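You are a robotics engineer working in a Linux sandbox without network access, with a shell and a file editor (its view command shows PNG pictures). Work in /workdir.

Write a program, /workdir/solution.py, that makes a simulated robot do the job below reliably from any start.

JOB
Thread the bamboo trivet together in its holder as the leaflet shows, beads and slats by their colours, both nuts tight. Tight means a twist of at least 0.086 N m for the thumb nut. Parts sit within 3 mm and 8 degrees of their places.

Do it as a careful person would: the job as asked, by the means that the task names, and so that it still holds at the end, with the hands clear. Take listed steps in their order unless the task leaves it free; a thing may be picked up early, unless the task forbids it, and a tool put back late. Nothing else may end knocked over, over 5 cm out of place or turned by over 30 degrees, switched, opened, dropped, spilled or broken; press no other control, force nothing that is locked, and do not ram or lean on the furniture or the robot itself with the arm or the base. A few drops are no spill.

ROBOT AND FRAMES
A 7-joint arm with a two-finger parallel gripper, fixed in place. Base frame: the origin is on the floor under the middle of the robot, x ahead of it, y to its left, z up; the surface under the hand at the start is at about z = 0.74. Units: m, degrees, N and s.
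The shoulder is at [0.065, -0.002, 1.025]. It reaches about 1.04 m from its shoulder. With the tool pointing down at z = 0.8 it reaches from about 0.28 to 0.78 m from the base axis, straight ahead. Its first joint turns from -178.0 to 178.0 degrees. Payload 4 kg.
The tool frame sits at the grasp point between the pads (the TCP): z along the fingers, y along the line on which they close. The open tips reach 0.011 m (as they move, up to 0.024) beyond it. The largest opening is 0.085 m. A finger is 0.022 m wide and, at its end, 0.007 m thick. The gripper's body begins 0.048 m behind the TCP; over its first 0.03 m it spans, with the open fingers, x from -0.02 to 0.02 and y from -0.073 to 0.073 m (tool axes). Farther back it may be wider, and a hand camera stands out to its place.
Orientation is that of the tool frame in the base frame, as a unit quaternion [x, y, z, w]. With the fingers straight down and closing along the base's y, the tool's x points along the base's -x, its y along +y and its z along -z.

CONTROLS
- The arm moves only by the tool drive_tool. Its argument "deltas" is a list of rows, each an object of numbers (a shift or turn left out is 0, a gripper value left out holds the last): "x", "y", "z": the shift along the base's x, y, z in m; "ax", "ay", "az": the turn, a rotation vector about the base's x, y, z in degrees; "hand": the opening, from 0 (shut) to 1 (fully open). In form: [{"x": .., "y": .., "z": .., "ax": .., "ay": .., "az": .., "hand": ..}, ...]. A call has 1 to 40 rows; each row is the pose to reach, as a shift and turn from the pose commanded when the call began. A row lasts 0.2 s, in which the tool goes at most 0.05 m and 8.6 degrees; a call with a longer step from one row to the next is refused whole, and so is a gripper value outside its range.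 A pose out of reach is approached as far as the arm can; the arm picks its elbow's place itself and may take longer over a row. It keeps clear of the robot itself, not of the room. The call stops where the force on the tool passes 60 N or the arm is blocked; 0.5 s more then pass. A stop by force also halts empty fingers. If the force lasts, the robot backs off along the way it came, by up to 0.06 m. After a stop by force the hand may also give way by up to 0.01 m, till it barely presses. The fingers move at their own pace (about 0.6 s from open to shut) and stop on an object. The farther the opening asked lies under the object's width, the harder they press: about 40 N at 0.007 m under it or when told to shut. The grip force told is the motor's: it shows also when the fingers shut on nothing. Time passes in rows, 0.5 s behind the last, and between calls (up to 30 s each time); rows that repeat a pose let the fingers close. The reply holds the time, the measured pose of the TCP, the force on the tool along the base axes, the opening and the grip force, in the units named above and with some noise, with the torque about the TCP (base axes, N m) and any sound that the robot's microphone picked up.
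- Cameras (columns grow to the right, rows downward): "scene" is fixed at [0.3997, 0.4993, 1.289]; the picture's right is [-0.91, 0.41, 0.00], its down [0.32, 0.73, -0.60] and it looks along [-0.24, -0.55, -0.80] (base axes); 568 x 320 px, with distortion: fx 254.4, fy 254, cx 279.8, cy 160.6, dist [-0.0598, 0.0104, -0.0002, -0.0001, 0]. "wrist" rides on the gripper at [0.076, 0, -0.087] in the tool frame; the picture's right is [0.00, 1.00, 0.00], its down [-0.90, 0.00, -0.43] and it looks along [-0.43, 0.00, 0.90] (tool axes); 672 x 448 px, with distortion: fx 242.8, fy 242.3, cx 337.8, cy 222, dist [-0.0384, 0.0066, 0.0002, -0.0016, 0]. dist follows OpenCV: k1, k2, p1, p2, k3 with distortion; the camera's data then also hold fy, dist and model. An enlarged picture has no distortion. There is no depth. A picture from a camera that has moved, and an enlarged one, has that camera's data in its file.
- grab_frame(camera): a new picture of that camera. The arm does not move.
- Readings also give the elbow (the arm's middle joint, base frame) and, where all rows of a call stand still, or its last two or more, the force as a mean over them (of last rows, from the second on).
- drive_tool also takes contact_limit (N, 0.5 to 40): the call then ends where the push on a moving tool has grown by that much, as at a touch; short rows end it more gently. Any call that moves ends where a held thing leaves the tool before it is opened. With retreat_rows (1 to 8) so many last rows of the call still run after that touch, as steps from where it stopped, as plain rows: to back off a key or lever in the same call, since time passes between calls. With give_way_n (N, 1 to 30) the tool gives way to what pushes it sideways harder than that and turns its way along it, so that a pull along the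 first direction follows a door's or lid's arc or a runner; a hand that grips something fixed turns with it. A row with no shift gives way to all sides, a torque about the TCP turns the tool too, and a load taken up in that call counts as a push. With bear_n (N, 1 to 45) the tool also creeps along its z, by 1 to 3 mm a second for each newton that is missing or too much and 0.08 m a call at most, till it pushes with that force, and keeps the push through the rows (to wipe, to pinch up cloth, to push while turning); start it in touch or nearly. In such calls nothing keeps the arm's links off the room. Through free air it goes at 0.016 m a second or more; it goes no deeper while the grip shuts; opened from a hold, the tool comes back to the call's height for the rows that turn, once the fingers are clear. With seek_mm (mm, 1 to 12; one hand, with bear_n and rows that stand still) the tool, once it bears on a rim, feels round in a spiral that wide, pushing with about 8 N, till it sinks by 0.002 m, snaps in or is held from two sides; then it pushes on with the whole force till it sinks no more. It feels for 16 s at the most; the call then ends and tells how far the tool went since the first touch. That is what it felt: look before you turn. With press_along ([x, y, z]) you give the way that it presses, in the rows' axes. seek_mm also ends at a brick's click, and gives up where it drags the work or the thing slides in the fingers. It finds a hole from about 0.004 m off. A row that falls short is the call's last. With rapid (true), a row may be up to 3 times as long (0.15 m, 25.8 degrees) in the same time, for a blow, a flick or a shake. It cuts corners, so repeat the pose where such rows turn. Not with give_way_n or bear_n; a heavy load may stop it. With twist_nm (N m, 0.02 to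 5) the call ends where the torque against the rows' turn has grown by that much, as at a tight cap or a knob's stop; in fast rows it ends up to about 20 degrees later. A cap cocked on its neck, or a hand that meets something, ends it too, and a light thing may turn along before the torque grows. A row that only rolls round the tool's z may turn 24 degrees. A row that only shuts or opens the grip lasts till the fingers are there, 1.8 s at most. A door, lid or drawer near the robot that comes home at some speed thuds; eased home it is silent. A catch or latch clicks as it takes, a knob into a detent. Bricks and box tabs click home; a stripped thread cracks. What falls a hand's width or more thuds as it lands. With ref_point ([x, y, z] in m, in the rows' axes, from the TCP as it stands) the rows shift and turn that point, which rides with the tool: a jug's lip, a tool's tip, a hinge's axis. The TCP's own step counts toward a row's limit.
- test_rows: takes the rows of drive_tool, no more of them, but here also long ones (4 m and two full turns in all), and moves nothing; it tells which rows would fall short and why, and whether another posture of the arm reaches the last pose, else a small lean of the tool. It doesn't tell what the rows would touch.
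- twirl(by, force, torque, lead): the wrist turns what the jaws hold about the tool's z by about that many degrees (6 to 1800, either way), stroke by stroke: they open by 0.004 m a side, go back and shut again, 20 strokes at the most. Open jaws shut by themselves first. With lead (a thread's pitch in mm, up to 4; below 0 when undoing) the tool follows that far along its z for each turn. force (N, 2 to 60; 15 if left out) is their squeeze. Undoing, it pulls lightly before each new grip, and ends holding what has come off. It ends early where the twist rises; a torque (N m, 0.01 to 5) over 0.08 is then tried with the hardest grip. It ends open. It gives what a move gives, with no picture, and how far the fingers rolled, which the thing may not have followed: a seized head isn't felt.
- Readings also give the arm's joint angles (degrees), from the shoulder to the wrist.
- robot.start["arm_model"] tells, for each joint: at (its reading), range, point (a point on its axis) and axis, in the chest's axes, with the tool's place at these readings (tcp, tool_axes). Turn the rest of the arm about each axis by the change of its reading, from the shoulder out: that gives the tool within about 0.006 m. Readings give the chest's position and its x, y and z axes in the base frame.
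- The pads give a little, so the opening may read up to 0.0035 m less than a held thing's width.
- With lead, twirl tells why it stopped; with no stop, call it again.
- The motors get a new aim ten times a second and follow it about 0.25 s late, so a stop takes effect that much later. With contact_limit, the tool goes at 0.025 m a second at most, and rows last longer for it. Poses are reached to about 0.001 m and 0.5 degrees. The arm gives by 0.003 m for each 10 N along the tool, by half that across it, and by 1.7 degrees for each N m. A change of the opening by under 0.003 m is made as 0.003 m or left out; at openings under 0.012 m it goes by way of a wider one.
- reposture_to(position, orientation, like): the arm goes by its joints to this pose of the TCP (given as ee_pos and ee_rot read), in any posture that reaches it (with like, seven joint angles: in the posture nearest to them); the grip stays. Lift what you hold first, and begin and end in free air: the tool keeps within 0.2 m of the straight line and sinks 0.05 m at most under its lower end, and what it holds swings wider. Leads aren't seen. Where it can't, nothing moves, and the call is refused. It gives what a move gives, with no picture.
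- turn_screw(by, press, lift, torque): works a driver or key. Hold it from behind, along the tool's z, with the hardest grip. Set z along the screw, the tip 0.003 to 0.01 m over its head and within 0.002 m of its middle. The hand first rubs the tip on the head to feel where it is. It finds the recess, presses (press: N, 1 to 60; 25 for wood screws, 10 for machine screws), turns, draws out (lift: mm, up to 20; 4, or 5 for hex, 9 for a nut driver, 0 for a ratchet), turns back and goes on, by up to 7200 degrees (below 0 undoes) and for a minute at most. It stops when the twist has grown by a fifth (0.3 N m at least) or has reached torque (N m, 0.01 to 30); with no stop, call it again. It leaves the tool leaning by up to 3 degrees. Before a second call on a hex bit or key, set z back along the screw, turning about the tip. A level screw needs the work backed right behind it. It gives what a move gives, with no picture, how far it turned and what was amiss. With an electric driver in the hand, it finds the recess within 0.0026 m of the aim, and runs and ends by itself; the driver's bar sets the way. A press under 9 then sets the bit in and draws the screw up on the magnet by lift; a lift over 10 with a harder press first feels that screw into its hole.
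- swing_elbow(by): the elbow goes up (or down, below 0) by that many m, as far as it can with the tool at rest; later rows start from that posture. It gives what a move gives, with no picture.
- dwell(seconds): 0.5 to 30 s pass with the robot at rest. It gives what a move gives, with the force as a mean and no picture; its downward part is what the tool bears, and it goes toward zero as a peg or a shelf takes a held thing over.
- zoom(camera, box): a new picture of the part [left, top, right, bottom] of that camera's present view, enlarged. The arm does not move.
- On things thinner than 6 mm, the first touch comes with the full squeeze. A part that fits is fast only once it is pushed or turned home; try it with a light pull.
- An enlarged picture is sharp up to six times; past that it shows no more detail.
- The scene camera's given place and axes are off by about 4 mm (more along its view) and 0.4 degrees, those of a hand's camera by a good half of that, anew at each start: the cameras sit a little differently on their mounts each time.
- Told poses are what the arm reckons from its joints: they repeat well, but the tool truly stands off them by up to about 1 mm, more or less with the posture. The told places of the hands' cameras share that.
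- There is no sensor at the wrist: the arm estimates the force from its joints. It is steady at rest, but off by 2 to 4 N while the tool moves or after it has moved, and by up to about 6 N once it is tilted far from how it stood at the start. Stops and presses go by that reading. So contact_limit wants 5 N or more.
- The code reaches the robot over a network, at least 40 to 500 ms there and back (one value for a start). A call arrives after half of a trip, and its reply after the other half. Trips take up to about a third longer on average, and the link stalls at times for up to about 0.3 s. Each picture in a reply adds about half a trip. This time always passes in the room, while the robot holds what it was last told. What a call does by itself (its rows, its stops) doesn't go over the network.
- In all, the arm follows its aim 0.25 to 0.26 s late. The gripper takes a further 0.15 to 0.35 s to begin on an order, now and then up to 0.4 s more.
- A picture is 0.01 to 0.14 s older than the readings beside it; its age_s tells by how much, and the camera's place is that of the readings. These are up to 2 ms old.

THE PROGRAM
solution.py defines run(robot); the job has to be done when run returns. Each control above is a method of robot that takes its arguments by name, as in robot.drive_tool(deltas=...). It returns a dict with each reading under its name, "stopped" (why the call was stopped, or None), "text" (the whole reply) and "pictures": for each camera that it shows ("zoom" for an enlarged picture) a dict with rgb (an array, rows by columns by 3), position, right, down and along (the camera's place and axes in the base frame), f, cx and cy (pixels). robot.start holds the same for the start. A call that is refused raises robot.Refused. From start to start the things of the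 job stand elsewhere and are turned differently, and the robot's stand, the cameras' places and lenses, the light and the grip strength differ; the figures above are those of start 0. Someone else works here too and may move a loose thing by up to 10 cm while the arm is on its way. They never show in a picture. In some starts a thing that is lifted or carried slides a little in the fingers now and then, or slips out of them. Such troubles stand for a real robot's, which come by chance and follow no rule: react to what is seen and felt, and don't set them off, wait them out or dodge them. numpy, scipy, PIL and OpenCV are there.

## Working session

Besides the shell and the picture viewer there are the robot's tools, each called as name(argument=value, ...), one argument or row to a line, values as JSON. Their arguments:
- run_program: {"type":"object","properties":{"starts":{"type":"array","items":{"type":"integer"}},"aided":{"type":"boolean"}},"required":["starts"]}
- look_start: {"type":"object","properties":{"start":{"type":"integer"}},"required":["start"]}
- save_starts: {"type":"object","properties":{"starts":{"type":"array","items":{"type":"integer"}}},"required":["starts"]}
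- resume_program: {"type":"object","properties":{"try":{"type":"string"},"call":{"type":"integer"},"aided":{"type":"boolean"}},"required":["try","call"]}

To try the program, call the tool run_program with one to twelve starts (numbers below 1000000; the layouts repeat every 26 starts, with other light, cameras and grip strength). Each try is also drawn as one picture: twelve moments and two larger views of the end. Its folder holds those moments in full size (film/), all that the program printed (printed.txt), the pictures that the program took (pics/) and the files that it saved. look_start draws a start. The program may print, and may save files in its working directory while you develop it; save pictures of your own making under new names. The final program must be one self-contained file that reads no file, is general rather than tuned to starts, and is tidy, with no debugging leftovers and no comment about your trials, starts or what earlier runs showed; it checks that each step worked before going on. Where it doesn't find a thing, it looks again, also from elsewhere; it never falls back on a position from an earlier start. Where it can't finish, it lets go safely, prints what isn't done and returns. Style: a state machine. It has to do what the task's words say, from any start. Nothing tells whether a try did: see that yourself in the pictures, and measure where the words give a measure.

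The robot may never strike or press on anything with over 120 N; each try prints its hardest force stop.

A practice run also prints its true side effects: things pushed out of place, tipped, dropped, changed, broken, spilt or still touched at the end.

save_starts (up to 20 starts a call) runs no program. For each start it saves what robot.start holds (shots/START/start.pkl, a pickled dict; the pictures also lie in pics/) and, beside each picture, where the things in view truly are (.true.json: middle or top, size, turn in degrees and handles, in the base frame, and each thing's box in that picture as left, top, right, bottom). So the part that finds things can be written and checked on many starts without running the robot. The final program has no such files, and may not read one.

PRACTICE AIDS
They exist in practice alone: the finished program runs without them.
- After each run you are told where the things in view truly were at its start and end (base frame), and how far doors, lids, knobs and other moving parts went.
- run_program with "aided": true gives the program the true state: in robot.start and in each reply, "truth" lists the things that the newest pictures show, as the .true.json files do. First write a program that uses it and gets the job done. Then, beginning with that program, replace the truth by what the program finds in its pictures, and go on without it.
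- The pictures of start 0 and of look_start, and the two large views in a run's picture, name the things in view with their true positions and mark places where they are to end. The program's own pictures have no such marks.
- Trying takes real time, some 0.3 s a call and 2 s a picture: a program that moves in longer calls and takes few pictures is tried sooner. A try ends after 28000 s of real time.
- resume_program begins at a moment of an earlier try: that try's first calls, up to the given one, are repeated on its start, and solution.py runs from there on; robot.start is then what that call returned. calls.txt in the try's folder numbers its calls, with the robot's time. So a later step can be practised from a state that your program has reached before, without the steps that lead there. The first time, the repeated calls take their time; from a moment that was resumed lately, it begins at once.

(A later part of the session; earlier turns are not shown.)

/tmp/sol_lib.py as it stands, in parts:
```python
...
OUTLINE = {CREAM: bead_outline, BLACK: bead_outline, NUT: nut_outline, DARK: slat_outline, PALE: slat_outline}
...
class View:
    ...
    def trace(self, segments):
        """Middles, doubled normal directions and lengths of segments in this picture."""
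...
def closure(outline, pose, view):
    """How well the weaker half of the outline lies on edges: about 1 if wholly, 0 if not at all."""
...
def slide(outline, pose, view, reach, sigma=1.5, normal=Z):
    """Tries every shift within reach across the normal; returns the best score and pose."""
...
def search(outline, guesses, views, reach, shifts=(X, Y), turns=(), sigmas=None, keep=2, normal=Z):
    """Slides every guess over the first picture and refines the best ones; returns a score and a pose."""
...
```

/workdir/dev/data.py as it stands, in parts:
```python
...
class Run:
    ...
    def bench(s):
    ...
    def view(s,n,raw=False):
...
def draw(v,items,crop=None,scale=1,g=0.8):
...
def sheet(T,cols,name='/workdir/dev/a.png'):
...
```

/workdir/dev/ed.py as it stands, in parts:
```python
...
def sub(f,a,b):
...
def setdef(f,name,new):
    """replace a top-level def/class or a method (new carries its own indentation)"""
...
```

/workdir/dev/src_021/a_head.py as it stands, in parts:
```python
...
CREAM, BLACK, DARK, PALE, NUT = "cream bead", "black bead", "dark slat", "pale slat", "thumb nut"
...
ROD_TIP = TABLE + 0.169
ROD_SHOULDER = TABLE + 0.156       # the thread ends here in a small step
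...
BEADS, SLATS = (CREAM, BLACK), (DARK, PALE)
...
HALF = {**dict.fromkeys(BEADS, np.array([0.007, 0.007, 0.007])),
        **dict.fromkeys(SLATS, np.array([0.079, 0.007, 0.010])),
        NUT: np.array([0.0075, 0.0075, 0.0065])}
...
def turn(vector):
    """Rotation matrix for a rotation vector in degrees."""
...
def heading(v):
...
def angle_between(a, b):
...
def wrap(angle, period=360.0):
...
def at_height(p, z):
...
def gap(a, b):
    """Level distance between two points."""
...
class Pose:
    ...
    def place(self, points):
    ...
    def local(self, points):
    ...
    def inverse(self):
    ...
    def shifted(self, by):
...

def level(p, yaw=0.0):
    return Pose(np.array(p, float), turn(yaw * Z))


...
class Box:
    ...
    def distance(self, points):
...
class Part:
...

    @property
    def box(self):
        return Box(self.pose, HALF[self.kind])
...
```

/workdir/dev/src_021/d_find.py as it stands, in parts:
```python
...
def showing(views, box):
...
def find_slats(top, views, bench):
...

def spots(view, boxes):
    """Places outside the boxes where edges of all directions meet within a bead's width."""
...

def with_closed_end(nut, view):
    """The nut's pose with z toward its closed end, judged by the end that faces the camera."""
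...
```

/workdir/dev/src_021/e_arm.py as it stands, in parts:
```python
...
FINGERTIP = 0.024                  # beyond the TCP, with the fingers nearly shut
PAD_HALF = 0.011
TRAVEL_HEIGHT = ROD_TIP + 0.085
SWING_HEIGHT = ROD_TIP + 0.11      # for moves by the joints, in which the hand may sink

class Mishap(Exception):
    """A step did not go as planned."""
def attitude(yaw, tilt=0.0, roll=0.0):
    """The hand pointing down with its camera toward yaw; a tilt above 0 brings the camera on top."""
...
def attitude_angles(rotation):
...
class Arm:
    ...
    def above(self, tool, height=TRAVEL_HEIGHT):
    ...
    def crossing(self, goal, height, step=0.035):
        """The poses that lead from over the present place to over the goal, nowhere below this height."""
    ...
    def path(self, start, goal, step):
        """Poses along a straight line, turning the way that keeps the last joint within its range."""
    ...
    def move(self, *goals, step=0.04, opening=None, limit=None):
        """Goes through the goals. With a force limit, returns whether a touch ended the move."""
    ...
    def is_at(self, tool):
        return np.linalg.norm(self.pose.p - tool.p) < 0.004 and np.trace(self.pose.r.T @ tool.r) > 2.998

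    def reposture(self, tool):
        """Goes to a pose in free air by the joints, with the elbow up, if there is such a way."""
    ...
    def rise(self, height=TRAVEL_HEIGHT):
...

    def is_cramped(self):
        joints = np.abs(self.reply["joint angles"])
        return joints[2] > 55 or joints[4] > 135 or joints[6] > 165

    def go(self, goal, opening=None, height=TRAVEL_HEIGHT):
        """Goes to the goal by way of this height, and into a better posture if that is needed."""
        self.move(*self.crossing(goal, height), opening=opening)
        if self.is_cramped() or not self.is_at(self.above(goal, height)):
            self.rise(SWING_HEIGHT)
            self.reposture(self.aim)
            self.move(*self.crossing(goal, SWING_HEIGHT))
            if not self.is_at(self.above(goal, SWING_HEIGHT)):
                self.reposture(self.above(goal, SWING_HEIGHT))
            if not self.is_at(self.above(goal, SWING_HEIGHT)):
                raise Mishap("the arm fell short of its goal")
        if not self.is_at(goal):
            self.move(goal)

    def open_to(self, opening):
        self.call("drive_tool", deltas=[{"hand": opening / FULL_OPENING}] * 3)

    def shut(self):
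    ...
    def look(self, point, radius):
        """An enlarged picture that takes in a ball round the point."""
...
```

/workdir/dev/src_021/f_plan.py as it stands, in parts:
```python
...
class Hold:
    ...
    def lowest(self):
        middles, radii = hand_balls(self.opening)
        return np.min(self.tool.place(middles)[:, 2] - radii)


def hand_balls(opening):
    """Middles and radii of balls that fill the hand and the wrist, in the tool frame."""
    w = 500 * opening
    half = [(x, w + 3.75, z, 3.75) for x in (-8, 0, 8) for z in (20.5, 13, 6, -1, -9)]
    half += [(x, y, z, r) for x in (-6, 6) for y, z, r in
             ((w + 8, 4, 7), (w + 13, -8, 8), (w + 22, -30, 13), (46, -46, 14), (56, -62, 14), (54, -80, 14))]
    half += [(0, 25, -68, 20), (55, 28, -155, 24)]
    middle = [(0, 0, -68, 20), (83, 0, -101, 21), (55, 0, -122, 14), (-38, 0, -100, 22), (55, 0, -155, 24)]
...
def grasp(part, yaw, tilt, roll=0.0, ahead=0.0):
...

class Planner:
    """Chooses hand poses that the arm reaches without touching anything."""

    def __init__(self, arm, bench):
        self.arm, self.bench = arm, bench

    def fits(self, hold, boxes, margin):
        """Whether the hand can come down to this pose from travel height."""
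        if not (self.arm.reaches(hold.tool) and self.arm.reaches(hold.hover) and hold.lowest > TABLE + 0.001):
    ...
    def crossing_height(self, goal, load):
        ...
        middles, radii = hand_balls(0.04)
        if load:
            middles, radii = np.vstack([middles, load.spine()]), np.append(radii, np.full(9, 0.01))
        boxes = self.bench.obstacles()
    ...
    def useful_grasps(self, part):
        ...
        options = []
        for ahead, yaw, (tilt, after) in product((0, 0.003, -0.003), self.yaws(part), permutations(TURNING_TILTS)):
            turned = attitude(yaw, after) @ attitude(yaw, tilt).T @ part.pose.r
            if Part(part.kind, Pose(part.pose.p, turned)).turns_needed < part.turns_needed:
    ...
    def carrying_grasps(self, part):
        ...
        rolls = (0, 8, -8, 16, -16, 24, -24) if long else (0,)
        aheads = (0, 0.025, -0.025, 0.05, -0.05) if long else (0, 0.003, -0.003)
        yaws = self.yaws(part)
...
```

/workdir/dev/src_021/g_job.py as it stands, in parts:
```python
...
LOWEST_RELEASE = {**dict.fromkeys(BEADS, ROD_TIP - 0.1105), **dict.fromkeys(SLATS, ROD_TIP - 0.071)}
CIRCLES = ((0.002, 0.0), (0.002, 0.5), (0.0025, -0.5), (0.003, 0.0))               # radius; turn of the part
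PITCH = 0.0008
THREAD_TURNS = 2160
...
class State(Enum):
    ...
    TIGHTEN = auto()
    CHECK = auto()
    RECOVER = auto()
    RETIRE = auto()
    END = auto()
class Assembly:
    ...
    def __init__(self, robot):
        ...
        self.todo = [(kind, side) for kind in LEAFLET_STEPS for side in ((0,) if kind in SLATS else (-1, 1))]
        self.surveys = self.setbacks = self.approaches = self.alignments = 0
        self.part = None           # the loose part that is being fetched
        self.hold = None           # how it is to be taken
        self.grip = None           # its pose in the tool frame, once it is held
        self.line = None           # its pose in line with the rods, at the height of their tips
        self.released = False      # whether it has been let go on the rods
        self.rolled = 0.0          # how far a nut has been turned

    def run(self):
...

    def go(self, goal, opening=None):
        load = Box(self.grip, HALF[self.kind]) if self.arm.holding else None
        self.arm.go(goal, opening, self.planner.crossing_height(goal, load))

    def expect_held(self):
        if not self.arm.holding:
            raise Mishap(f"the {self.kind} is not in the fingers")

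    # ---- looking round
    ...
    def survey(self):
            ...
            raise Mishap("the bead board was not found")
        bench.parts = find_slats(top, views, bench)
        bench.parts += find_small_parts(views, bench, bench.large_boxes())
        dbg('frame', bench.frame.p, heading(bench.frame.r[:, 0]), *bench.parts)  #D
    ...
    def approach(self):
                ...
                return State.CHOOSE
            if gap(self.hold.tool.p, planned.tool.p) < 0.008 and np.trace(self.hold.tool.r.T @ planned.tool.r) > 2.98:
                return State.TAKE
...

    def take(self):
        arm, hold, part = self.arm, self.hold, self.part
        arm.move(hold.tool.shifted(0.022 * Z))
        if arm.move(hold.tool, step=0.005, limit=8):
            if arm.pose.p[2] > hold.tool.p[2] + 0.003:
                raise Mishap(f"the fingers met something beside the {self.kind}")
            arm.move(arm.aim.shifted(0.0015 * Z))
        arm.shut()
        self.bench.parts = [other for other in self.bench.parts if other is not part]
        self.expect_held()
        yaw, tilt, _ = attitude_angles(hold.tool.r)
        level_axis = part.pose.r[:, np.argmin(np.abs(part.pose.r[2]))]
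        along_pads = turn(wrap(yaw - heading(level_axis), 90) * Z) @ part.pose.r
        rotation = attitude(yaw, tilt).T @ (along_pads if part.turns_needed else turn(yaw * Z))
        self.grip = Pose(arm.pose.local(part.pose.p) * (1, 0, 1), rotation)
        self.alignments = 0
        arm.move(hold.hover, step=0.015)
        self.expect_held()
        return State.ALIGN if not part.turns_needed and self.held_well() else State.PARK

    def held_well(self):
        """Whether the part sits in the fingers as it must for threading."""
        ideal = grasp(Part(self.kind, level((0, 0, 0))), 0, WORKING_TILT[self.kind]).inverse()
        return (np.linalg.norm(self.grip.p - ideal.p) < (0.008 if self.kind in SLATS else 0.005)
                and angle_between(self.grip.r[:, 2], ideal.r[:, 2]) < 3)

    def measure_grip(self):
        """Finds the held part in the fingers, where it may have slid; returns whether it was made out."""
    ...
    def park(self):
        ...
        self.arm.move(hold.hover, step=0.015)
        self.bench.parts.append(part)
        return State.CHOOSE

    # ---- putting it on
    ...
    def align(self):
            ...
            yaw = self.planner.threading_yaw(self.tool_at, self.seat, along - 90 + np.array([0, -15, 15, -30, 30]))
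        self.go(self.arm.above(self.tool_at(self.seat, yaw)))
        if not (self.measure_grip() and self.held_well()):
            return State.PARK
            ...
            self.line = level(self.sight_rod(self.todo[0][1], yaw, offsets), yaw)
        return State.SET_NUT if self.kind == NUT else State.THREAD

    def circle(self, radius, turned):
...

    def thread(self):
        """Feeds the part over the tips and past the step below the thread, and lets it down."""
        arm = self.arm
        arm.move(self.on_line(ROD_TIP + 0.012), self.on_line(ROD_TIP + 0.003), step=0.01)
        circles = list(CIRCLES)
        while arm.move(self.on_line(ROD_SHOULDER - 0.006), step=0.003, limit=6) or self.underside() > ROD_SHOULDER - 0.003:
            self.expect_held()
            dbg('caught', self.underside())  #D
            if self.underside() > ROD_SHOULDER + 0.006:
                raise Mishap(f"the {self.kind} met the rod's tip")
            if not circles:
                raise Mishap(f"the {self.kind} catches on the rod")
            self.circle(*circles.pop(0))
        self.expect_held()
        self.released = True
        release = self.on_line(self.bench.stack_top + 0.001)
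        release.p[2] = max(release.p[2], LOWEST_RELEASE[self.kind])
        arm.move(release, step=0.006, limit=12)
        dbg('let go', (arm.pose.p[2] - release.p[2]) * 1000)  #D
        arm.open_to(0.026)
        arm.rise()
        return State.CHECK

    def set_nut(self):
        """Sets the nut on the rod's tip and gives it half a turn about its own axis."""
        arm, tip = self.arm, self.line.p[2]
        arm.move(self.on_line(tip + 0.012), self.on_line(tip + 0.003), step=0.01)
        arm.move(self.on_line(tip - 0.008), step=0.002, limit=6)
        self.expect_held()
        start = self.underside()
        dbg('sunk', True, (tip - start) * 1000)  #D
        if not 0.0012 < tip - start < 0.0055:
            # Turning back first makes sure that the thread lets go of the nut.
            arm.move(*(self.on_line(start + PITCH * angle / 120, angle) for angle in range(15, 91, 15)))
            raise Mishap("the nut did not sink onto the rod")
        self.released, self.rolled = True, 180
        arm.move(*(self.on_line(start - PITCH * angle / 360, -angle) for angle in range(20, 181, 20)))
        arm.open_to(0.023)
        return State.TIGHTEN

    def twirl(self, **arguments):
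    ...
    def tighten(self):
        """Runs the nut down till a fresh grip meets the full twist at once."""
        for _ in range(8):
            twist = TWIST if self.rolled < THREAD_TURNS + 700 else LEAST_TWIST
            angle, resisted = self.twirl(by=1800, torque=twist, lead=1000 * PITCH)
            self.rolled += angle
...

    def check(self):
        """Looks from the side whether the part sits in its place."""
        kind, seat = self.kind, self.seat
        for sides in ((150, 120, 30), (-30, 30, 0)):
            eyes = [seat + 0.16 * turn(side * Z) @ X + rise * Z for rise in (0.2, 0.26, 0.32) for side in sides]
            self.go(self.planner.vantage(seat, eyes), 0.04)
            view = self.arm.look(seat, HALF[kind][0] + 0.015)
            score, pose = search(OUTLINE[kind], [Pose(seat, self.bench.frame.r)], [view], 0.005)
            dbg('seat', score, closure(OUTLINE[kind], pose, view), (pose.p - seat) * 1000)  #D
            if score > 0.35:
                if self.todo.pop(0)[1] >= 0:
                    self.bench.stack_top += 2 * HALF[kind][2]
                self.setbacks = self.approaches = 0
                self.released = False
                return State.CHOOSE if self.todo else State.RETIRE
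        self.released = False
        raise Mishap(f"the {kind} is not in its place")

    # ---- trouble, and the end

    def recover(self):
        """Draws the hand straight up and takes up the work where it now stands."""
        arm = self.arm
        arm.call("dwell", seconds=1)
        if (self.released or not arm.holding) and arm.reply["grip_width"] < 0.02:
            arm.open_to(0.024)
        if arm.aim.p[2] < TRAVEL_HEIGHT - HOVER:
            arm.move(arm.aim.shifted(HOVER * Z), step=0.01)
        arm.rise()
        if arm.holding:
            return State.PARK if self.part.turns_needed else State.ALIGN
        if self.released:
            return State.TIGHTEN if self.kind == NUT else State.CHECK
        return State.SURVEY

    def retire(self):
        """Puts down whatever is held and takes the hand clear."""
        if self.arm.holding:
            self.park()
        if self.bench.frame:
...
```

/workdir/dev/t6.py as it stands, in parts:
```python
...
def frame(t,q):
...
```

```bash
cd /workdir/dev && python3 lg.py 021_start4 168 183 150; grep -n -B12 -A8 "let go 12" /workdir/runs/021_start11/log.txt | cut -c1-190
```

```text
#168 336.9 drive 4 [521.7 -224.1 946.5] [-90.2 0.1 0.1] F [0.9 2.3 1.5] w 0.014 42
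#169 zoom (pale slat [0.522 -0.225 0.93] -90.0 0)
rod 0.7929 [0.57 0.34 0.  ]
STATE THREAD [(pale slat 0)]
#170 338.8 drive 4 [540.8 -223.2 937.3] [-89.8 -0.0 -0.3] F [0.7 2.3 3.2] w 0.014 41.8
#171 341.5 drive 9 [541.6 -223.6 920.0] [-89.7 0.7 0.4] F [0.8 0.7 3.4] w 0.014 41.6 row 9: TOUCH
caught 0.8943
#172 345.2 drive 15 [540.7 -223.1 920.4] [-89.8 0.1 0.1] F [1.7 0.1 4.7] w 0.014 41.8
#173 346.5 drive 3 [541.6 -223.2 919.0] [-89.8 0.4 0.2] F [2.2 1.3 9.3] w 0.014 41.6
caught 0.8933
#174 350.2 drive 15 [540.6 -223.6 918.6] [-89.4 0.2 -0.1] F [0.9 1.2 7.0] w 0.014 42.2
#175 351.3 drive 2 [541.6 -223.6 918.4] [-89.8 0.4 0.1] F [0.4 1.8 10.9] w 0.014 41.8
#176 352.7 drive 14 [541.7 -223.6 918.1] [-89.8 0.1 0.1] F [1.6 1.0 3.1] w 0.014 41.5 row 3: TOUCH
let go 77.38
#177 354.2 drive 3 [540.5 -223.5 918.0] [-89.8 -0.4 0.1] F [1.1 2.0 2.2] w 0.0257 0
#178 355.5 drive 3 [540.1 -223.4 994.1] [-89.8 -0.3 0.0] F [2.6 1.3 1.4] w 0.0257 0
STATE CHECK [(pale slat 0)]
#179 360.9 drive 21 [371.0 -168.5 915.2] [37.2 19.7 -0.2] F [0.8 1.2 2.1] w 0.0397 0
#180 zoom
seat 0.2822 0.03664 [ 3.53 -2.97  0.  ]
#181 364.6 drive 12 [618.5 -345.2 992.8] [34.1 -0.4 -0.1] F [1.9 1.9 1.1] w 0.0397 0
#182 365.9 drive 3 [619.1 -345.2 935.6] [34.2 -0.3 -0.2] F [1.7 2.8 2.4] w 0.0397 0
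#183 zoom
seat 0.4155 0.06206 [ 6.27 -0.49  0.  ]
STATE CHOOSE [(cream bead -1)]
chosen <cream bead [506.1 -66.2 747.0] t0 h0 s0.65> [-38.44  37.    -0.  ] 0.031
STATE APPROACH [(cream bead -1)]
76-  #52 123.7 drive 4 [696.6, 82.0, 816.3] [7.3, 36.8, 0.1] F [0.6, -0.8, 0.1] w 0.0139 30.7 q [2, 43, -7, 104, -40, -6, 43]
77-STATE ALIGN [('cream bead', 1)]
78-  #53 127.1 drive 13 [582.1, -220.6, 994.4] [0.3, 36.7, -0.1] F [2.4, -1.0, 0.2] w 0.0139 31.1 q [-44, 20, -14, 104, -31, 27, 57]
79-  #54 zoom ('cream bead', [0.589, -0.221, 0.973], -175.0, 0)
80-held 0.808 [-8.3  -0.22 24.49] 0
81-  #55 129.1 drive 3 [563.1, -220.0, 952.3] [0.1, 37.0, -0.0] F [0.7, 0.0, 1.0] w 0.0139 30.9 q [-50, 23, -20, 110, -37, 18, 66]
82-  #56 zoom ('cream bead', [0.57, -0.22, 0.931], -175.0, 0)
83-rod 0.7407 [ 0.37 -0.34  0.  ]
84-STATE THREAD [('cream bead', 1)]
85-  #57 131.2 drive 4 [583.5, -220.7, 943.3] [-0.0, 37.0, -0.1] F [0.7, -0.5, 0.6] w 0.0139 31 q [-47, 26, -19, 108, -36, 17, 64]
86-  #58 133.8 drive 9 [583.7, -220.7, 924.2] [0.1, 37.2, -0.1] F [0.5, 0.6, 4.8] w 0.0139 30.7 q [-49, 28, -22, 109, -37, 13, 67]
87-  #59 135.3 drive 22 [586.0, -220.1, 923.9] [0.1, 37.9, -0.5] F [-0.3, 0.9, -0.6] w 0.0139 30.5 q [-50, 29, -24, 110, -37, 12, 67] stopped in row 3: the force on the tool changed by as mu
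88:let go 125.3
89-  #60 137.2 drive 3 [586.1, -220.1, 923.9] [0.1, 37.9, -0.5] F [-0.1, 0.8, -0.6] w 0.026 0 q [-50, 29, -24, 110, -37, 12, 67]
90-  #61 138.6 drive 3 [586.1, -220.1, 994.5] [0.1, 37.9, -0.5] F [0.7, -1.8, 1.2] w 0.026 0 q [-44, 21, -15, 104, -32, 25, 58]
91-STATE CHECK [('cream bead', 1)]
92-  #62 141.8 drive 9 [420.8, -165.7, 864.6] [40.4, 19.7, -0.0] F [1.9, -1.1, 1.9] w 0.0399 0 q [-56, 26, -21, 117, -17, 34, 92]
93-  #63 zoom
94-seat 0.6735 0.5436 [0.9  0.31 0.  ]
95-STATE CHOOSE [('dark slat', 0)]
96-chosen <dark slat [643.3, -544.9, 750.0] t0 h83 s0.92> [-97.02  37.     0.  ] 0.031
```

```bash
cd /workdir/dev && python3 lg.py 021_start11; grep -n -B10 -A8 "let go 4" /workdir/runs/021_start7/log.txt | cut -c1-150
```

```text
#0 0s cream bead -1: SURVEY@3 h0.73 s0.64
#42 97s cream bead 1: h0.81 s0.67
#63 142s dark slat 0: !70[4: the held thing left the tool] SURVEY@74 PARK@106 h0.82 h0.99 s0.88
#135 280s black bead -1: h0.93 s0.61
#160 338s black bead 1: h0.93x s0.61
#183 384s pale slat 0: h0.79 h0.99 s0.94
#204 423s cream bead -1: h0.84x s0.64
#230 478s cream bead 1: h0.79 s0.65
#251 521s dark slat 0: PARK@261 h0.76 h0.99 s0.84
#286 585s black bead -1: h0.86 s0.61
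#308 625s black bead 1: EXAMINE@308 PARK@316 h0.94x s0.63
#342 695s pale slat 0: PARK@349 h0.79 h0.96x s0.92
#378 761s thumb nut -1: h0.88 sunkT3.729 r1120F r2030F r2150T r2152T s0.74
#407 991s thumb nut 1: h0.93 sunkT3.632 r1130F r2030F r2150T r2152T s0.80
#436 1222s :
357-STATE THREAD [('dark slat', 0)]
358-  #229 445.3 drive 4 [640.8, -226.1, 940.2] [-89.6, 0.0, 0.2] F [-1.6, 1.5, 1.0] w 0.014 42.2 q [-11, 49, 25, 52, -19, 81, -58]
359-  #230 447.9 drive 9 [641.6, -225.5, 924.0] [-90.0, 0.9, 0.1] F [-0.6, 1.0, 1.8] w 0.014 41.9 q [-10, 49, 25, 55, -18, 78, -58] stopped in row 9: 
360-caught 0.8953
361-  #231 451.7 drive 15 [641.1, -226.5, 924.1] [-90.0, 0.5, 0.2] F [-0.5, 0.5, 3.2] w 0.014 42.3 q [-10, 49, 25, 55, -19, 78, -58]
362-  #232 453.1 drive 3 [641.5, -226.2, 923.6] [-90.0, 1.1, 0.4] F [-1.0, 0.5, 7.7] w 0.014 42.1 q [-10, 49, 25, 55, -18, 77, -58]
363-caught 0.8949
364-  #233 456.8 drive 15 [640.5, -226.2, 922.1] [-89.4, -0.0, -0.2] F [-1.4, 0.2, 6.2] w 0.014 42 q [-11, 49, 25, 54, -19, 79, -57]
365-  #234 458.2 drive 3 [641.4, -225.8, 920.3] [-89.6, 0.1, -0.2] F [-1.8, 0.8, 10.3] w 0.014 42.1 q [-11, 50, 25, 54, -19, 79, -57]
366-  #235 459.7 drive 8 [641.7, -225.8, 920.4] [-89.7, -0.0, -0.2] F [-1.0, 1.3, 1.2] w 0.014 41.7 q [-11, 50, 25, 54, -19, 79, -57] stopped in row 3
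367:let go 42.73
368-  #236 461.4 drive 3 [640.2, -224.6, 920.8] [-89.7, -0.5, -0.5] F [-0.9, 0.8, 0.0] w 0.0255 0 q [-11, 50, 24, 54, -19, 79, -57]
369-  #237 462.8 drive 3 [639.6, -225.0, 993.8] [-89.7, -0.4, -0.4] F [0.0, 1.4, -0.7] w 0.0255 0 q [-12, 48, 25, 44, -18, 91, -59]
370-STATE CHECK [('dark slat', 0)]
371-  #238 466.9 drive 14 [492.7, -143.6, 941.9] [-18.4, 36.5, -0.3] F [1.4, -0.4, -1.2] w 0.0396 0 q [-17, 10, 0, 131, 4, 1, -4]
372-  #239 zoom
373-seat 0.83 0.8255 [1.33 0.86 0.  ]
374-STATE CHOOSE [('black bead', -1)]
375-chosen <black bead [661.3, 114.3, 755.0] t0 h0 s0.76> [10.77 37.    0.  ] 0.031
```

```bash
cd /workdir/dev && python3 - <<'E'
import glob,re
for d in sorted(glob.glob('/workdir/runs/021_*')+glob.glob('/workdir/runs/018_*')):
    try: L=open(d+'/log.txt').read().split('\n')
    except: continue
    st=None;n=0
    for i,l in enumerate(L):
        w=l.split(' ')
        if w[0]=='STATE': st=l;n=0
        if l.startswith('  #'): n+=1
        if w[0]=='MISHAP' and ('left the tool' in l or 'not in the fingers' in l):
            print(d[-10:],st[6:40],n,l[7:50], re.search(r'\[.*?\]',L[i-1])[0])
E
cat held.py | head -30
```

```text
018_start0 ALIGN [('cream bead', -1)] 1 stopped in row 6: the held thing left the t [723.3, -3.1, 994.3]
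18_start17 ALIGN [('cream bead', -1)] 1 stopped in row 15: the held thing left the  [583.2, -280.8, 993.8]
18_start17 TAKE [('dark slat', 0)] 4 stopped in row 4: the held thing left the t [573.8, -396.0, 807.8]
18_start17 ALIGN [('thumb nut', -1)] 1 stopped in row 14: the held thing left the  [590.0, -282.0, 993.3]
18_start17 PARK [('thumb nut', 1)] 1 stopped in row 5: the held thing left the t [464.9, -175.0, 957.0]
18_start17 RECOVER [('thumb nut', 1)] 2 stopped in row 6: the held thing left the t [619.1, -49.2, 958.5]
18_start17 PARK [('thumb nut', 1)] 1 stopped in row 4: the held thing left the t [556.7, 91.7, 918.8]
18_start17 PARK [('thumb nut', 1)] 3 stopped in row 6: the held thing left the t [472.0, 99.5, 994.3]
21_start11 TAKE [('dark slat', 0)] 4 stopped in row 4: the held thing left the t [641.6, -538.0, 808.8]
021_start3 TAKE [('pale slat', 0)] 4 stopped in row 4: the held thing left the t [625.1, -370.6, 807.0]
021_start3 ALIGN [('thumb nut', -1)] 1 stopped in row 15: the held thing left the  [541.3, -329.6, 993.6]
021_start4 TAKE [('black bead', -1)] 3 the black bead is not in the fingers [438.6, -1.3, 768.5]
021_start5 TAKE [('pale slat', 0)] 4 stopped in row 4: the held thing left the t [370.4, -399.6, 807.2]
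from data import *
import re
def events(runs):
    """(run, picture no, kind, state, tool at the take, tool now, truth, turns needed, planned part position, first look since the take)"""
    for d in sorted(sum((glob.glob(f'/workdir/runs/{a}*') for a in runs),[])):
        r=Run(d);L=open(d+'/log.txt').read().split('\n');prev=-9
        for i,l in enumerate(L):
            if l.startswith('STATE'): st=l.split()[1];kind=(re.search(r"'(.*?)'",l) or [0,0])[1]
            if l.startswith('chosen'): turns=int(re.search(r' t(\d)',l)[1])
            m=re.match(r'  #(\d+)',l)
            if m: n=int(m[1])
            if st=='APPROACH' and ' zoom' in l: hov=n
            m=re.match(r'  #\d+ \S+ drive 3 (\[.*?\]) (\[.*?\])',l)
            if m and st=='TAKE': take=Pose(np.array(eval(m[1]))/1000,attitude(*eval(m[2])));first=True
            if l.startswith('held') and n>prev+2:
                prev=n;tool=r.tool(n);T=[t for t in r.meta[f'p{n:03d}']['truth'] or [] if t['name']==kind and np.linalg.norm(t['centre']-tool.p)<.07]
                T0=sorted([t for t in r.meta[f'p{hov:03d}']['truth'] or [] if t['name']==kind],key=lambda t:np.linalg.norm(t['centre']-take.p))
                if T and T0: yield dict(r=r,n=n,kind=kind,st=st,take=take,tool=tool,t=T[0],t0=T0[0],turns=turns,first=first,line=l)
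                first=False
if __name__=='__main__':
    k=0
    for e in events(sys.argv[1:]):
        g0,g=e['take'].local(e['t0']['centre'])*1000,e['tool'].local(e['t']['centre'])*1000
        exp=angle_between(e['tool'].r@e['take'].r.T@Z,Z);k+=1
        dt=abs(e['t']['tilt']-e['t0']['tilt'])-exp
        if np.abs((g-g0)[[0,2]]).max()>1.3 or abs(dt)>1.2: print(e['r'].n,e['n'],e['kind'],e['st'],e['first'],g0.round(1),(g-g0).round(1),'tilt',e['t0']['tilt'],e['t']['tilt'],round(exp,1),e['line'])
    print(k)
```

```bash
cd /workdir/dev && cat t14.py data.py t11.py stats.py
```

```text
from data import *
import re,collections
from multiprocessing import Pool
cv2.setNumThreads(1)
def one(d):
    r=Run(d);b=r.bench();D=[];top=FRAME_TOP;cur=None
    for l in open(d+'/log.txt'):
        w=l.split()
        if w[0]=='STATE':
            st=w[1];todo=eval(l[l.index('['):])
            if cur and todo!=cur and cur[0][1]>=0: top+=2*HALF[cur[0][0]][2]
            cur=todo
        m=re.match(r'  #(\d+) zoom',l)
        if not m: continue
        n=int(m[1]);kind,side=cur[0];tag=f'{r.n}#{n}'
        if st=='CHECK':
            v=r.view(n);seat=at_height(b.frame.place(side*ROD_OFFSET*X),top+HALF[kind][2])
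            for name,dz in(('true',0),('false',2*HALF[kind][2])):
                s,p=search(OUTLINE[kind],[Pose(seat+dz*Z,b.frame.r)],[v],.005);D+=[(f'clos {name} {kind}',closure(OUTLINE[kind],p,v),tag)]
                if not dz: D+=[('off',np.linalg.norm(p.p-seat)*1000,tag)]
        if st=='APPROACH':
            v=r.view(n);T=[t for t in r.meta[f'p{n:03d}']['truth'] if t['name']==kind and gap(t['centre'],r.tool(n).p)<.025 and t['tilt']%180<10]
            for t in T[:1]:
                p=np.array(t['centre'])
                if kind in SLATS:
                    P=level(p,t['yaw']);x=np.linspace(-.07,.07,29)
                    own=np.median(v.tones(P.place([(a,0,.01) for a in x])),0);around=np.median(v.tones(P.place([(a,s,-.01) for a in x for s in(-.02,.02)])),0)
                else:
                    own=np.median(v.tones(p+ring(.005,.004).mean(1)),0);around=np.median(v.tones(p+ring(.016,0.).mean(1)),0)
                D+=[(f'{c} {kind}',x,tag) for c,x in zip(('light','red','yellow'),own-around)]
    return D
D=collections.defaultdict(list)
with Pool(2) as p:
    for R in p.imap(one,sorted(sum((glob.glob(f'/workdir/runs/{a}*') for a in sys.argv[1:]),[]))):
        for k,x,t in R:D[k].append((x,t))
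for k in sorted(D):
    v=sorted(D[k]);print(k,len(v),np.percentile([x for x,_ in v],[0,3,10,50,90,97,100]),v[0][1],v[-1][1])
import glob,pickle,cv2,numpy as np,os
G={'__name__':'sol'}
import types,sys
def lib(files='[a-h]_*'):
    m=types.ModuleType('sol');sys.modules['sol']=m
    src=''.join(open(f).read() for f in sorted(glob.glob(f'/workdir/dev/src/{files}.py')))
    open('/tmp/sol_lib.py','w').write(src)
    exec(compile(src,'/tmp/sol_lib.py','exec'),m.__dict__);return m
S=lib()
globals().update({k:v for k,v in S.__dict__.items() if not k.startswith('__')})
RUNS=sorted(glob.glob('/workdir/runs/01[23]_*'),key=lambda d:int(d.split('start')[-1]))
class Run:
    def __init__(s,d):
        if not d.startswith('/'): d=glob.glob(f'/workdir/runs/{d}')[0]
        s.d=d;s.n=int(d.split('start')[-1]);s.meta=pickle.load(open(d+'/data.pkl','rb'));s.mount=Pose(np.zeros(3),np.eye(3))
        s.known=pickle.load(open(d+'/known.pkl','rb')) if os.path.exists(d+'/known.pkl') else []
        if os.path.exists('/workdir/dev/mounts.pkl'):
            m=pickle.load(open('/workdir/dev/mounts.pkl','rb')).get(s.n)
            if m: s.mount=Pose(*m)
        if 'mount' in s.meta: s.mount=Pose(*s.meta['mount'])
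    def bench(s):
        b=Bench();b.leaflet,b.board,b.frame=[q and Pose(*q) for q in s.meta['bench']];return b
    def names(s,a,b): return [k for k in s.meta if k[0]=='p' and k[1:].isdigit() and a<=int(k[1:])<=b]
    def view(s,n,raw=False):
        if isinstance(n,int): n=f'p{n:03d}'
        p=s.meta[n];rgb=cv2.imread(glob.glob(f'{s.d}/{n}.[pj][np]g')[0])[...,::-1].copy()
        cam=Pose(np.array(p['position']),Rotation.from_matrix(np.column_stack([p['right'],p['down'],p['along']])).as_matrix())
        if 'dist' in p:
            K=np.array([[p['f'],0,p['cx']],[0,p['fy'],p['cy']],[0,0,1]]);K2=K.copy();K2[1,1]=p['f']
            rgb=cv2.undistort(rgb,K,np.array(p['dist']),None,K2)
        return View(rgb,cam if raw else cam@s.mount,p['f'],(p['cx'],p['cy']))
    def tool(s,n):
        if isinstance(n,int): n=f'p{n:03d}'
        st=s.meta[n]['state'];return Pose(np.array(st['ee_pos']),Rotation.from_quat(st['ee_rot']).as_matrix())
    def things(s,name): return [t for t in s.known if name in t['name']]
def draw(v,items,crop=None,scale=1,g=0.8):
    im=cv2.resize((255*(v.rgb[...,::-1]/255.)**g).astype(np.uint8),None,fx=scale,fy=scale,interpolation=cv2.INTER_CUBIC)
    for it in items:
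        o,pose=it[:2];col=it[2] if len(it)>2 else (0,255,0)
        for a,b in (v.project(pose.place(o(pose.local(v.camera.p))))+.5)*scale-.5:
            a,b=a+(b-a)*.3,a+(b-a)*.7
            if abs(a).max()<1e4: cv2.line(im,tuple((a*16).astype(int)),tuple((b*16).astype(int)),col,1,cv2.LINE_AA,4)
    if crop:
        c=v.project(items[0][1].p)*scale;im=cv2.getRectSubPix(im,crop,tuple(map(float,np.round(c))))
    return im
def sheet(T,cols,name='/workdir/dev/a.png'):
    T=list(T)
    while len(T)%cols:T.append(T[0]*0)
    cv2.imwrite(name,np.vstack([np.hstack(T[i:i+cols]) for i in range(0,len(T),cols)]))
def label(im,t): cv2.putText(im,str(t),(3,13),0,.42,(0,255,255),1);return im
np.set_printoptions(precision=2,suppress=True,linewidth=170)
from data import *
import json,time
class Rb: pass
for n in range(26):
    T={}
    for f in glob.glob(f'/workdir/shots/{n}/pics/*.true.json'):
        j=json.load(open(f));j=j if isinstance(j,list) else j['things']
        for t in j: T[(t['name'],tuple(t['centre']))]=t
    for d in RUNS:
        if d.endswith(f'start{n}'):
            for t in Run(d).known:
                if all(gap(t['centre'],k[1])>.004 for k in T):T[(t['name'],tuple(t['centre']))]=t
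    rb=Rb();rb.start=pickle.load(open(f'/workdir/shots/{n}/start.pkl','rb'));arm=Arm(rb);b=Bench();pl=Planner(arm,b)
    lean=Pose(turn(LEAFLET_LEAN*Y)@Z*LEAFLET_HALF[2]-.095*X,turn(LEAFLET_LEAN*Y));b.leaflet=level((.9,.41,TABLE))@lean;b.board=level((.6,2,.744))
    for t in T.values():
        c=np.array(t['centre'])
        if t['name']=='leaflet': b.leaflet=level(at_height(c,TABLE),t['yaw']+90)@lean
        elif t['name']=='bead board': b.board=level(at_height(c,.744),t['yaw']+90)
        elif t['name']=='trivet frame': b.frame=level(at_height(c,FRAME_TOP),90)
        elif t['name'] in HALF:
            p=Part(t['name'],level(c,t['yaw']));b.parts.append(p)
            if t['tilt']>45:
                r=[Run(d) for d in RUNS if d.endswith(f'start{n}')][0];vs=[v for v in(r.view(k) for k in r.meta if k[0]=='s' and 't' in k) if v.shows(c,.01)]
                p.pose=Pose(c,search(OUTLINE[p.kind],[Pose(c,turn(a*Z)@turn(90*Y)) for a in range(0,180,10)],vs[:1],.006,turns=[Z])[1].r)
    if b.frame is None: print(n,'no frame');continue
    o=[];t0=time.time()
    for p in b.parts:
      for flip in range(1+(p.kind==NUT and p.turns_needed)):
        if flip: p.pose=Pose(p.pose.p,p.pose.r@turn(180*X))
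        h=pl.hold(p,pl.useful_grasps(p),b.obstacles(p));tag='U'
        if not h: h=pl.hold(p,pl.carrying_grasps(p),b.obstacles(p));tag='C'
        if not h: o.append(f'NONE {p.kind} {p.pose.p} {p.pose.r[:,2]}');continue
        a=attitude_angles(h.tool.r);a[0]=wrap(a[0]-arm.bearing(p.pose.p));g=h.tool.inverse()@p.pose;s=''
        if tag=='C' or p.turns_needed:
            arm.reply=dict(ee_pos=h.tool.p,ee_rot=Rotation.from_matrix(h.tool.r).as_quat());keep=b.parts;b.parts=[q for q in keep if q is not p];k=pl.parking(p.kind,g);b.parts=keep
            s=f'->{gap(k[0].pose.p,p.pose.p):.2f}/{k[0].turns_needed}' if k else '->NOPARK'
        if s or h.opening<.03: o.append(f'{tag}{p.kind[0]}{p.turns_needed}{a.round().astype(int)}x{g.p[0]*1000:.0f}w{h.opening*1000:.0f}{s}')
    print(n,len(b.parts),f'{time.time()-t0:.1f}s',*o)
import sys,glob,re,numpy as np,collections
np.set_printoptions(precision=2,suppress=True,linewidth=200)
D=collections.defaultdict(list);T=collections.Counter();N=0
for d in sorted(sum((glob.glob(f'/workdir/runs/{a}*') for a in sys.argv[1:]),[])):
    t=0;N+=1;tag=d.split('start')[-1];pq=None
    for l in open(d+'/log.txt'):
        w=l.split()
        if w[0]=='STATE': st=w[1];kind=(re.search(r"'(.*?)'",l) or [0,''])[1];c=0
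        m=re.match(r'  #(\d+) ([\d.]+) (\w+) (\d+) (\[.*?\]) (\[.*?\]) F (\[.*?\]) w (\S+) (\S+) q (\[.*?\])(.*)',l)
        if m:
            dt=float(m[2])-t;t=float(m[2]);T[st]+=dt;q=eval(m[10]);n=f'{tag}#{m[1]}'
            if m[3]=='repos' and st not in('CALIBRATE',): D['repos '+st].append((dt,n))
            if st=='TAKE' and m[4]=='3' and float(m[9])>5: D['w '+kind].append((float(m[8])*1000,n));D['force'].append((float(m[9]),n))
            for i in (1,2,4,6): D[f'q{i+1}'].append((abs(q[i]),n))
            F=eval(m[7]);D['F '+st].append((np.linalg.norm(F),n))
            if 'heard' in m[11] or 'out of reach' in m[11] or ('changed by' in m[11] and st not in('THREAD','SET_NUT')): print(n,st,kind,m[11][:60])
        if w[0]=='chosen': D['chosen'].append((float(re.search(r' s([\d.]+)>',l)[1]),n))
        if w[0] in('held','seat'): D[w[0]+' '+kind].append((float(w[1]),n))
        if w[0] in('rod','pads'): D[w[0]].append((float(w[1]),tag))
        if w[0]=='again': D['again '+kind[-4:]].append((float(re.search(r' s([-\d.]+)>',l)[1]),n))
        if w[0]=='caught': c+=1
        if w[0]=='let': D['catches '+kind[-4:]].append((c,n));D['let go'].append((float(w[2]),n))
        if w[0]=='sunk': D['sunk'].append((float(w[2]),n))
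        if w[0]=='rolled' and w[2]=='True': D['rolled'].append((float(w[1]),n))
for k in sorted(D):
    v=sorted(D[k]);a=np.array([x for x,_ in v]);print(k,len(a),np.percentile(a,[0,10,50,90,100]),v[0][1],v[-1][1])
print({k:round(v/N) for k,v in T.items()})
```

```bash
cd /workdir/dev && cat > e1.py <<'E'
from ed import *
# ---- arm
sub('e_arm.py','SWING_HEIGHT = ROD_TIP + 0.11 ','SWING_HEIGHT = ROD_TIP + 0.13 ')
setdef('e_arm.py','is_cramped','''
    def is_cramped(self):
        """Whether the posture wants mending; while the hand is low, that is put off as long as may be."""
        limits = (82, 75, 160, 168) if self.aim.p[2] < TRAVEL_HEIGHT - 0.01 else (82, 40, 110, 160)
        return np.any(np.abs(self.reply["joint angles"])[[1, 2, 4, 6]] > limits)
''')
setdef('e_arm.py','go','''
    def go(self, goal, opening=None, height=TRAVEL_HEIGHT):
        """Goes to the goal by way of this height, and into a better posture if that is needed."""
        self.rise(height)
        if not self.is_cramped():
            self.move(*self.crossing(goal, height), opening=opening)
        if self.is_cramped() or not self.is_at(self.above(goal, height)):
            self.rise(SWING_HEIGHT)
            self.reposture(self.aim)
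            self.move(*self.crossing(goal, SWING_HEIGHT), opening=opening)
            if not self.is_at(self.above(goal, SWING_HEIGHT)):
                self.reposture(self.above(goal, SWING_HEIGHT))
            if not self.is_at(self.above(goal, SWING_HEIGHT)):
                raise Mishap("the arm fell short of its goal")
        if not self.is_at(goal):
            self.move(goal)
''')
# ---- planner
setdef('f_plan.py','__init__','''
    def __init__(self, arm, bench):
        self.arm, self.bench = arm, bench
        self.failed = []           # tool poses of the grasps that went wrong
''')
sub('f_plan.py','''        for ahead, yaw, (tilt, after) in product((0, 0.003, -0.003), self.yaws(part), permutations(TURNING_TILTS)):
''','''        aheads = (0, 0.003, -0.003)
        for ahead, yaw, (tilt, after) in product(aheads, self.yaws(part), permutations(TURNING_TILTS)):
''')
sub('f_plan.py','if long else (0, 0.003, -0.003)','if long else (0, 0.003, -0.003, 0.006, -0.006)')
setdef('f_plan.py','hold','''
    def failures(self, tool):
        """How often a grasp much like this one has gone wrong."""
        return sum(gap(tool.p, other.p) < 0.015 and turned_by(tool, other) < 37 for other in self.failed)

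    def hold(self, part, grasps, boxes):
        """The first of the grasps that has room, if possible with a wide opening and not tried in vain."""
        rooms = ((0.016, 0.004, 0.002), (0.009, 0.003, 0.001), (0.007, 0.0005, -0.001))
        options = product(rooms, [tool for tool in grasps if self.failures(tool) < 2])
        for (slack, margin, beside), tool in sorted(options, key=lambda option: self.failures(option[1])):
            width = part.width(tool.r[:, 1])
            hold = Hold(tool, max(width, 0.015) + slack)
            if self.fits(hold, boxes, margin) and hold.shuts_freely(width, boxes, beside):
                return hold
        return None
''')
sub('f_plan.py','''        return np.min(self.tool.place(middles)[:, 2] - radii)
''','''        return np.min(self.tool.place(middles)[:, 2] - radii)

    def shuts_freely(self, width, boxes, margin):
        """Whether the pads can close to this width without catching one of the boxes."""
        sides = np.linspace(width / 2 - margin, self.opening / 2, 6)
        swept = self.tool.place(list(product(np.linspace(-1, 1, 11) * (PAD_HALF + margin), (*sides, *-sides),
                                             FINGERTIP - np.linspace(0.001, 0.009, 4))))
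        swept[:, 2] = np.maximum(swept[:, 2], self.lowest + 0.001)
        return all(box.distance(swept).min() > 0 for box in boxes)
''')
sub('a_head.py','''    @property
    def turns_needed(self):''','''    def width(self, direction):
        """Its size along that one of its axes which is nearest to the direction."""
        return 2 * HALF[self.kind][np.argmax(np.abs(direction @ self.pose.r))]

    @property
    def turns_needed(self):''')
sub('a_head.py','''def level(p, yaw=0.0):''','''def turned_by(a, b):
    """The angle between the attitudes of two poses."""
    return np.degrees(np.arccos(np.clip((np.trace(a.r.T @ b.r) - 1) / 2, -1, 1)))


def level(p, yaw=0.0):''')
sub('e_arm.py','np.trace(self.pose.r.T @ tool.r) > 2.998','turned_by(self.pose, tool) < 2.6')
sub('g_job.py','np.trace(self.hold.tool.r.T @ planned.tool.r) > 2.98','turned_by(self.hold.tool, planned.tool) < 8')
# ---- job
sub('g_job.py','''CIRCLES = ((0.002, 0.0), (0.002, 0.5), (0.0025, -0.5), (0.003, 0.0))               # radius; turn of the part
''','''WIGGLES = (0.002, 0.0025, 0.003, 0.0035)
''')
sub('g_job.py','''    CHECK = auto()
''','''    CHECK = auto()
    REGRIP = auto()
''')
sub('g_job.py','self.approaches = self.alignments = 0\n','self.approaches = self.alignments = self.regrips = 0\n')
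sub('g_job.py','''        self.released = False      # whether it has been let go on the rods
        self.rolled = 0.0          # how far a nut has been turned
''','''        self.threaded = False      # whether it is on the rods, so that it must not be lifted
        self.rolled = 0.0          # how far a nut has been turned
        self.tight = False
''')
sub('g_job.py','''        self.line = None           # its pose in line with the rods, at the height of their tips
''','''        self.line = None           # its pose in line with the rods' tips, once it is brought there
''')
setdef('g_job.py','go','''
    def go(self, goal, opening=None):
        """Goes to the goal; a part is carried no higher than need be."""
        height = TRAVEL_HEIGHT
        if self.arm.holding:
            height = self.planner.crossing_height(goal, Box(self.grip, HALF[self.kind]))
        self.arm.go(goal, opening, height)
''')
sub('f_plan.py','''        if load:
            middles, radii = np''','''        middles, radii = np''')
sub('g_job.py','''        bench.parts = find_slats(top, views, bench)
''','''        bench.parts = standing_slats(views, bench) + find_slats(top, views, bench)
''')
sub('d_find.py','''def spots(view, boxes):''','''def standing_slats(views, bench):
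    """The slats that were stood on end to be turned, as far as they still show there."""
    return [part for part in bench.parts if part.kind in SLATS and part.turns_needed == 1
            and any(slide(slat_outline, part.pose, view, 0.005)[0] > 0.4 for view in showing(views, part.box))]


def spots(view, boxes):''')
setdef('g_job.py','take','''
    def take(self):
        """Grips the part, makes sure that nothing else is between the pads, and lifts it."""
        arm, hold, part = self.arm, self.hold, self.part
        arm.move(hold.tool.shifted(0.022 * Z))
        if arm.move(hold.tool, step=0.005, limit=8):
            if arm.pose.p[2] > hold.tool.p[2] + 0.003:
                self.planner.failed.append(hold.tool)
                raise Mishap(f"the fingers met something beside the {self.kind}")
            arm.move(arm.aim.shifted(0.0015 * Z))
        arm.shut()
        if not arm.holding or arm.reply["grip_width"] > part.width(hold.tool.r[:, 1]) + 0.0008:
            self.planner.failed.append(hold.tool)
            arm.open_to(hold.opening)
            raise Mishap(f"the fingers did not close on the {self.kind} alone")
        self.bench.parts = [other for other in self.bench.parts if other is not part]
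        yaw, tilt, _ = attitude_angles(hold.tool.r)
        level_axis = part.pose.r[:, np.argmin(np.abs(part.pose.r[2]))]
        along_pads = turn(wrap(yaw - heading(level_axis), 90) * Z) @ part.pose.r
        rotation = attitude(yaw, tilt).T @ (along_pads if part.turns_needed else turn(yaw * Z))
        self.grip = Pose(arm.pose.local(part.pose.p) * (1, 0, 1), rotation)
        self.alignments = self.rolled = 0
        arm.move(hold.hover, step=0.015)
        self.expect_held()
        return State.ALIGN if not part.turns_needed and self.held_well() else State.PARK
''')
setdef('g_job.py','held_well','''
    def held_well(self):
        """Whether the part sits in the fingers as it must for threading."""
        ideal = working_grip(self.kind)
        return (np.linalg.norm(self.grip.p - ideal.p) < (0.008 if self.kind in SLATS else 0.005)
                and angle_between(self.grip.r[:, 2], ideal.r[:, 2]) < 3)
''')
sub('f_plan.py','''class Planner:''','''def working_grip(kind):
    """The pose, in the tool frame, of a part that is held for threading."""
    return grasp(Part(kind, level((0, 0, 0))), 0, WORKING_TILT[kind]).inverse()


class Planner:''')
sub('g_job.py','''        self.bench.parts.append(part)
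        return State.CHOOSE''','''        self.bench.parts.append(part)
        self.line = None
        return State.CHOOSE''')
sub('g_job.py','''        self.go(self.arm.above(self.tool_at(self.seat, yaw)))
''','''        self.line = level(at_height(self.seat, ROD_TIP), yaw)
        self.go(self.arm.above(self.on_line(ROD_TIP)))
''')
sub('g_job.py','''        return State.SET_NUT if self.kind == NUT else State.THREAD
''','''        self.arm.move(self.on_line(self.line.p[2] + 0.012), self.on_line(self.line.p[2] + 0.003), step=0.01)
        return State.SET_NUT if self.kind == NUT else State.THREAD
''')
setdef('g_job.py','circle','''
    def wiggle(self, radius):
        """Leads the part round a small loop, twisting it and bearing lightly, so that it slips off an edge."""
        start, poses = self.underside(), []
        for angle in range(0, 541, 30):
            size = min(1.0, (540 - angle) / 210)
            tool = self.on_line(start - 0.0008 - 0.001 * angle / 540, size * np.sin(np.radians(2.5 * angle)))
            poses.append(tool.shifted(size * radius * turn(angle * Z) @ X))
        self.arm.move(*poses)
''')
setdef('g_job.py','thread','''
    def thread(self):
        """Feeds the part over the tips and past the step below the thread, and lets it down."""
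        arm = self.arm
        release = self.on_line(self.bench.stack_top + 0.001)
        release.p[2] = max(release.p[2], LOWEST_RELEASE[self.kind])
        for radius in WIGGLES:
            arm.move(release, step=0.0035, limit=6 if self.underside() > ROD_SHOULDER - 0.008 else 10)
            self.expect_held()
            if self.underside() > ROD_SHOULDER + 0.006 and not self.threaded:
                raise Mishap(f"the {self.kind} met the rod's tip")
            self.threaded = True
            if arm.pose.p[2] < release.p[2] + 0.004:
                break
            dbg('caught', self.underside())  #D
            self.wiggle(radius)
        dbg('let go', (arm.pose.p[2] - release.p[2]) * 1000)  #D
        arm.open_to(0.026)
        arm.rise()
        return State.CHECK
''')
setdef('g_job.py','set_nut','''
    def set_nut(self):
        """Sets the nut on the rod's tip and gives it half a turn about its own axis."""
        arm, tip = self.arm, self.line.p[2]
        arm.move(self.on_line(tip - 0.009), step=0.002, limit=6)
        self.expect_held()
        start = self.underside()
        dbg('sunk', True, (tip - start) * 1000)  #D
        if not 0.0014 < tip - start < 0.0062:
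            # Turning back first makes sure that the thread lets go of the nut.
            arm.move(*(self.on_line(start + PITCH * angle / 120, angle) for angle in range(15, 91, 15)))
            raise Mishap("the nut did not sink onto the rod")
        self.threaded, self.rolled = True, 180
        arm.move(*(self.on_line(start - 0.0007 - PITCH * angle / 360, -angle) for angle in range(20, 181, 20)))
        arm.open_to(0.023)
        return State.TIGHTEN
''')
sub('g_job.py','''        """Runs the nut down till a fresh grip meets the full twist at once."""
''','''        """Runs the nut down till a fresh grip meets the full twist at once."""
        if gap(self.arm.pose.p, self.line.p) > 0.02:
            self.go(self.arm.above(self.on_line(ROD_TIP)), 0.026)
''')
sub('g_job.py','''            self.released = False
            raise Mishap("the nut jammed before it was down")
''','''            self.threaded, self.rolled = False, 0
            raise Mishap("the nut jammed before it was down")
        self.tight = True
''')
setdef('g_job.py','check','''
    def check(self):
        """Looks from the side whether the part sits in its place, or else has stuck further up."""
        kind, seat = self.kind, Pose(self.seat, self.bench.frame.r)
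        for sides in ((150, 120, 30), (-30, 30, 0), (-150, 180, 60)):
            eyes = [seat.p + 0.16 * turn(side * Z) @ X + up * Z for up in (0.2, 0.26, 0.32) for side in sides]
            self.go(self.planner.vantage(seat.p, eyes), 0.04)
            if shows_at(kind, [seat], self.arm.look(seat.p, HALF[kind][0] + 0.015), 0.28):
                return State.TIGHTEN if kind == NUT and not self.tight else self.step_done()
            if kind != NUT and self.regrips < 4:
                higher = [seat.shifted(up * Z) for up in np.arange(0.009, ROD_TIP - self.bench.stack_top, 0.004)]
                middle = higher[len(higher) // 2].p
                stuck = shows_at(kind, higher, self.arm.look(middle, middle[2] - seat.p[2] + HALF[kind][0]), 0.4)
                if stuck:
                    self.part = Part(kind, stuck)
                    return State.REGRIP
        self.line, self.threaded, self.tight = None, False, False
        raise Mishap(f"the {kind} is not on the rods")

    def step_done(self):
        kind, side = self.todo.pop(0)
        if side >= 0:
            self.bench.stack_top += 2 * HALF[kind][2]
        self.setbacks = self.approaches = self.regrips = 0
        self.line, self.threaded, self.tight = None, False, False
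        return State.CHOOSE if self.todo else State.RETIRE

    def regrip(self):
        """Takes hold of a part that has stuck on the rods."""
        self.regrips += 1
        self.grip, self.threaded = working_grip(self.kind), True
        tool = self.on_line(self.part.pose.p[2] - HALF[self.kind][2])
        tool.p[2] = max(tool.p[2], LOWEST_RELEASE[self.kind])
        self.go(self.arm.above(tool), 0.03)
        self.arm.move(tool, step=0.005, limit=8)
        self.arm.shut()
        self.expect_held()
        return State.THREAD
''')
sub('g_job.py','(self.released or not arm.holding)','(self.threaded or not arm.holding)')
sub('g_job.py','''        if self.released:
            return State.TIGHTEN if self.kind == NUT else State.CHECK
        return State.SURVEY
''','''        return State.CHECK if self.line else State.SURVEY
''')
sub('d_find.py','''def with_closed_end(nut, view):''','''def shows_at(kind, guesses, view, least):
    """The pose near one of the guesses in which a part of this kind shows at least so well, or None."""
    pose = search(OUTLINE[kind], guesses, [view], 0.005)[1]
    return pose if closure(OUTLINE[kind], pose, view) > least else None


def with_closed_end(nut, view):''')
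E
python3 e1.py && grep -n released src/*.py; python3 - <<'E'
import sys; sys.path.insert(0,'/workdir/dev')
from data import *
r=Run('021_start4')
sheet([draw(r.view(n),[]) for n in (180,183)],2)
for n in (180,183): print([(t['name'],t['centre'],t['yaw'],t['tilt']) for t in r.meta[f'p{n:03d}']['truth'] if 'slat' in t['name'] or 'frame' in t['name']])
E
```

```text
[('dark slat', [0.54, -0.224, 0.79], -90.0, 0), ('pale slat', [0.541, -0.224, 0.902], -90.0, 4), ('dark slat', [0.635, -0.387, 0.75], -77.0, 0), ('pale slat', [0.776, -0.432, 0.75], -2.0, 0), ('trivet frame', [0.54, -0.225, 0.827], -90.0, 0)]
[('dark slat', [0.54, -0.224, 0.79], -90.0, 0), ('pale slat', [0.541, -0.224, 0.902], -90.0, 4), ('dark slat', [0.635, -0.387, 0.75], -77.0, 0), ('pale slat', [0.776, -0.432, 0.75], -2.0, 0), ('trivet frame', [0.54, -0.225, 0.827], -90.0, 0)]
```

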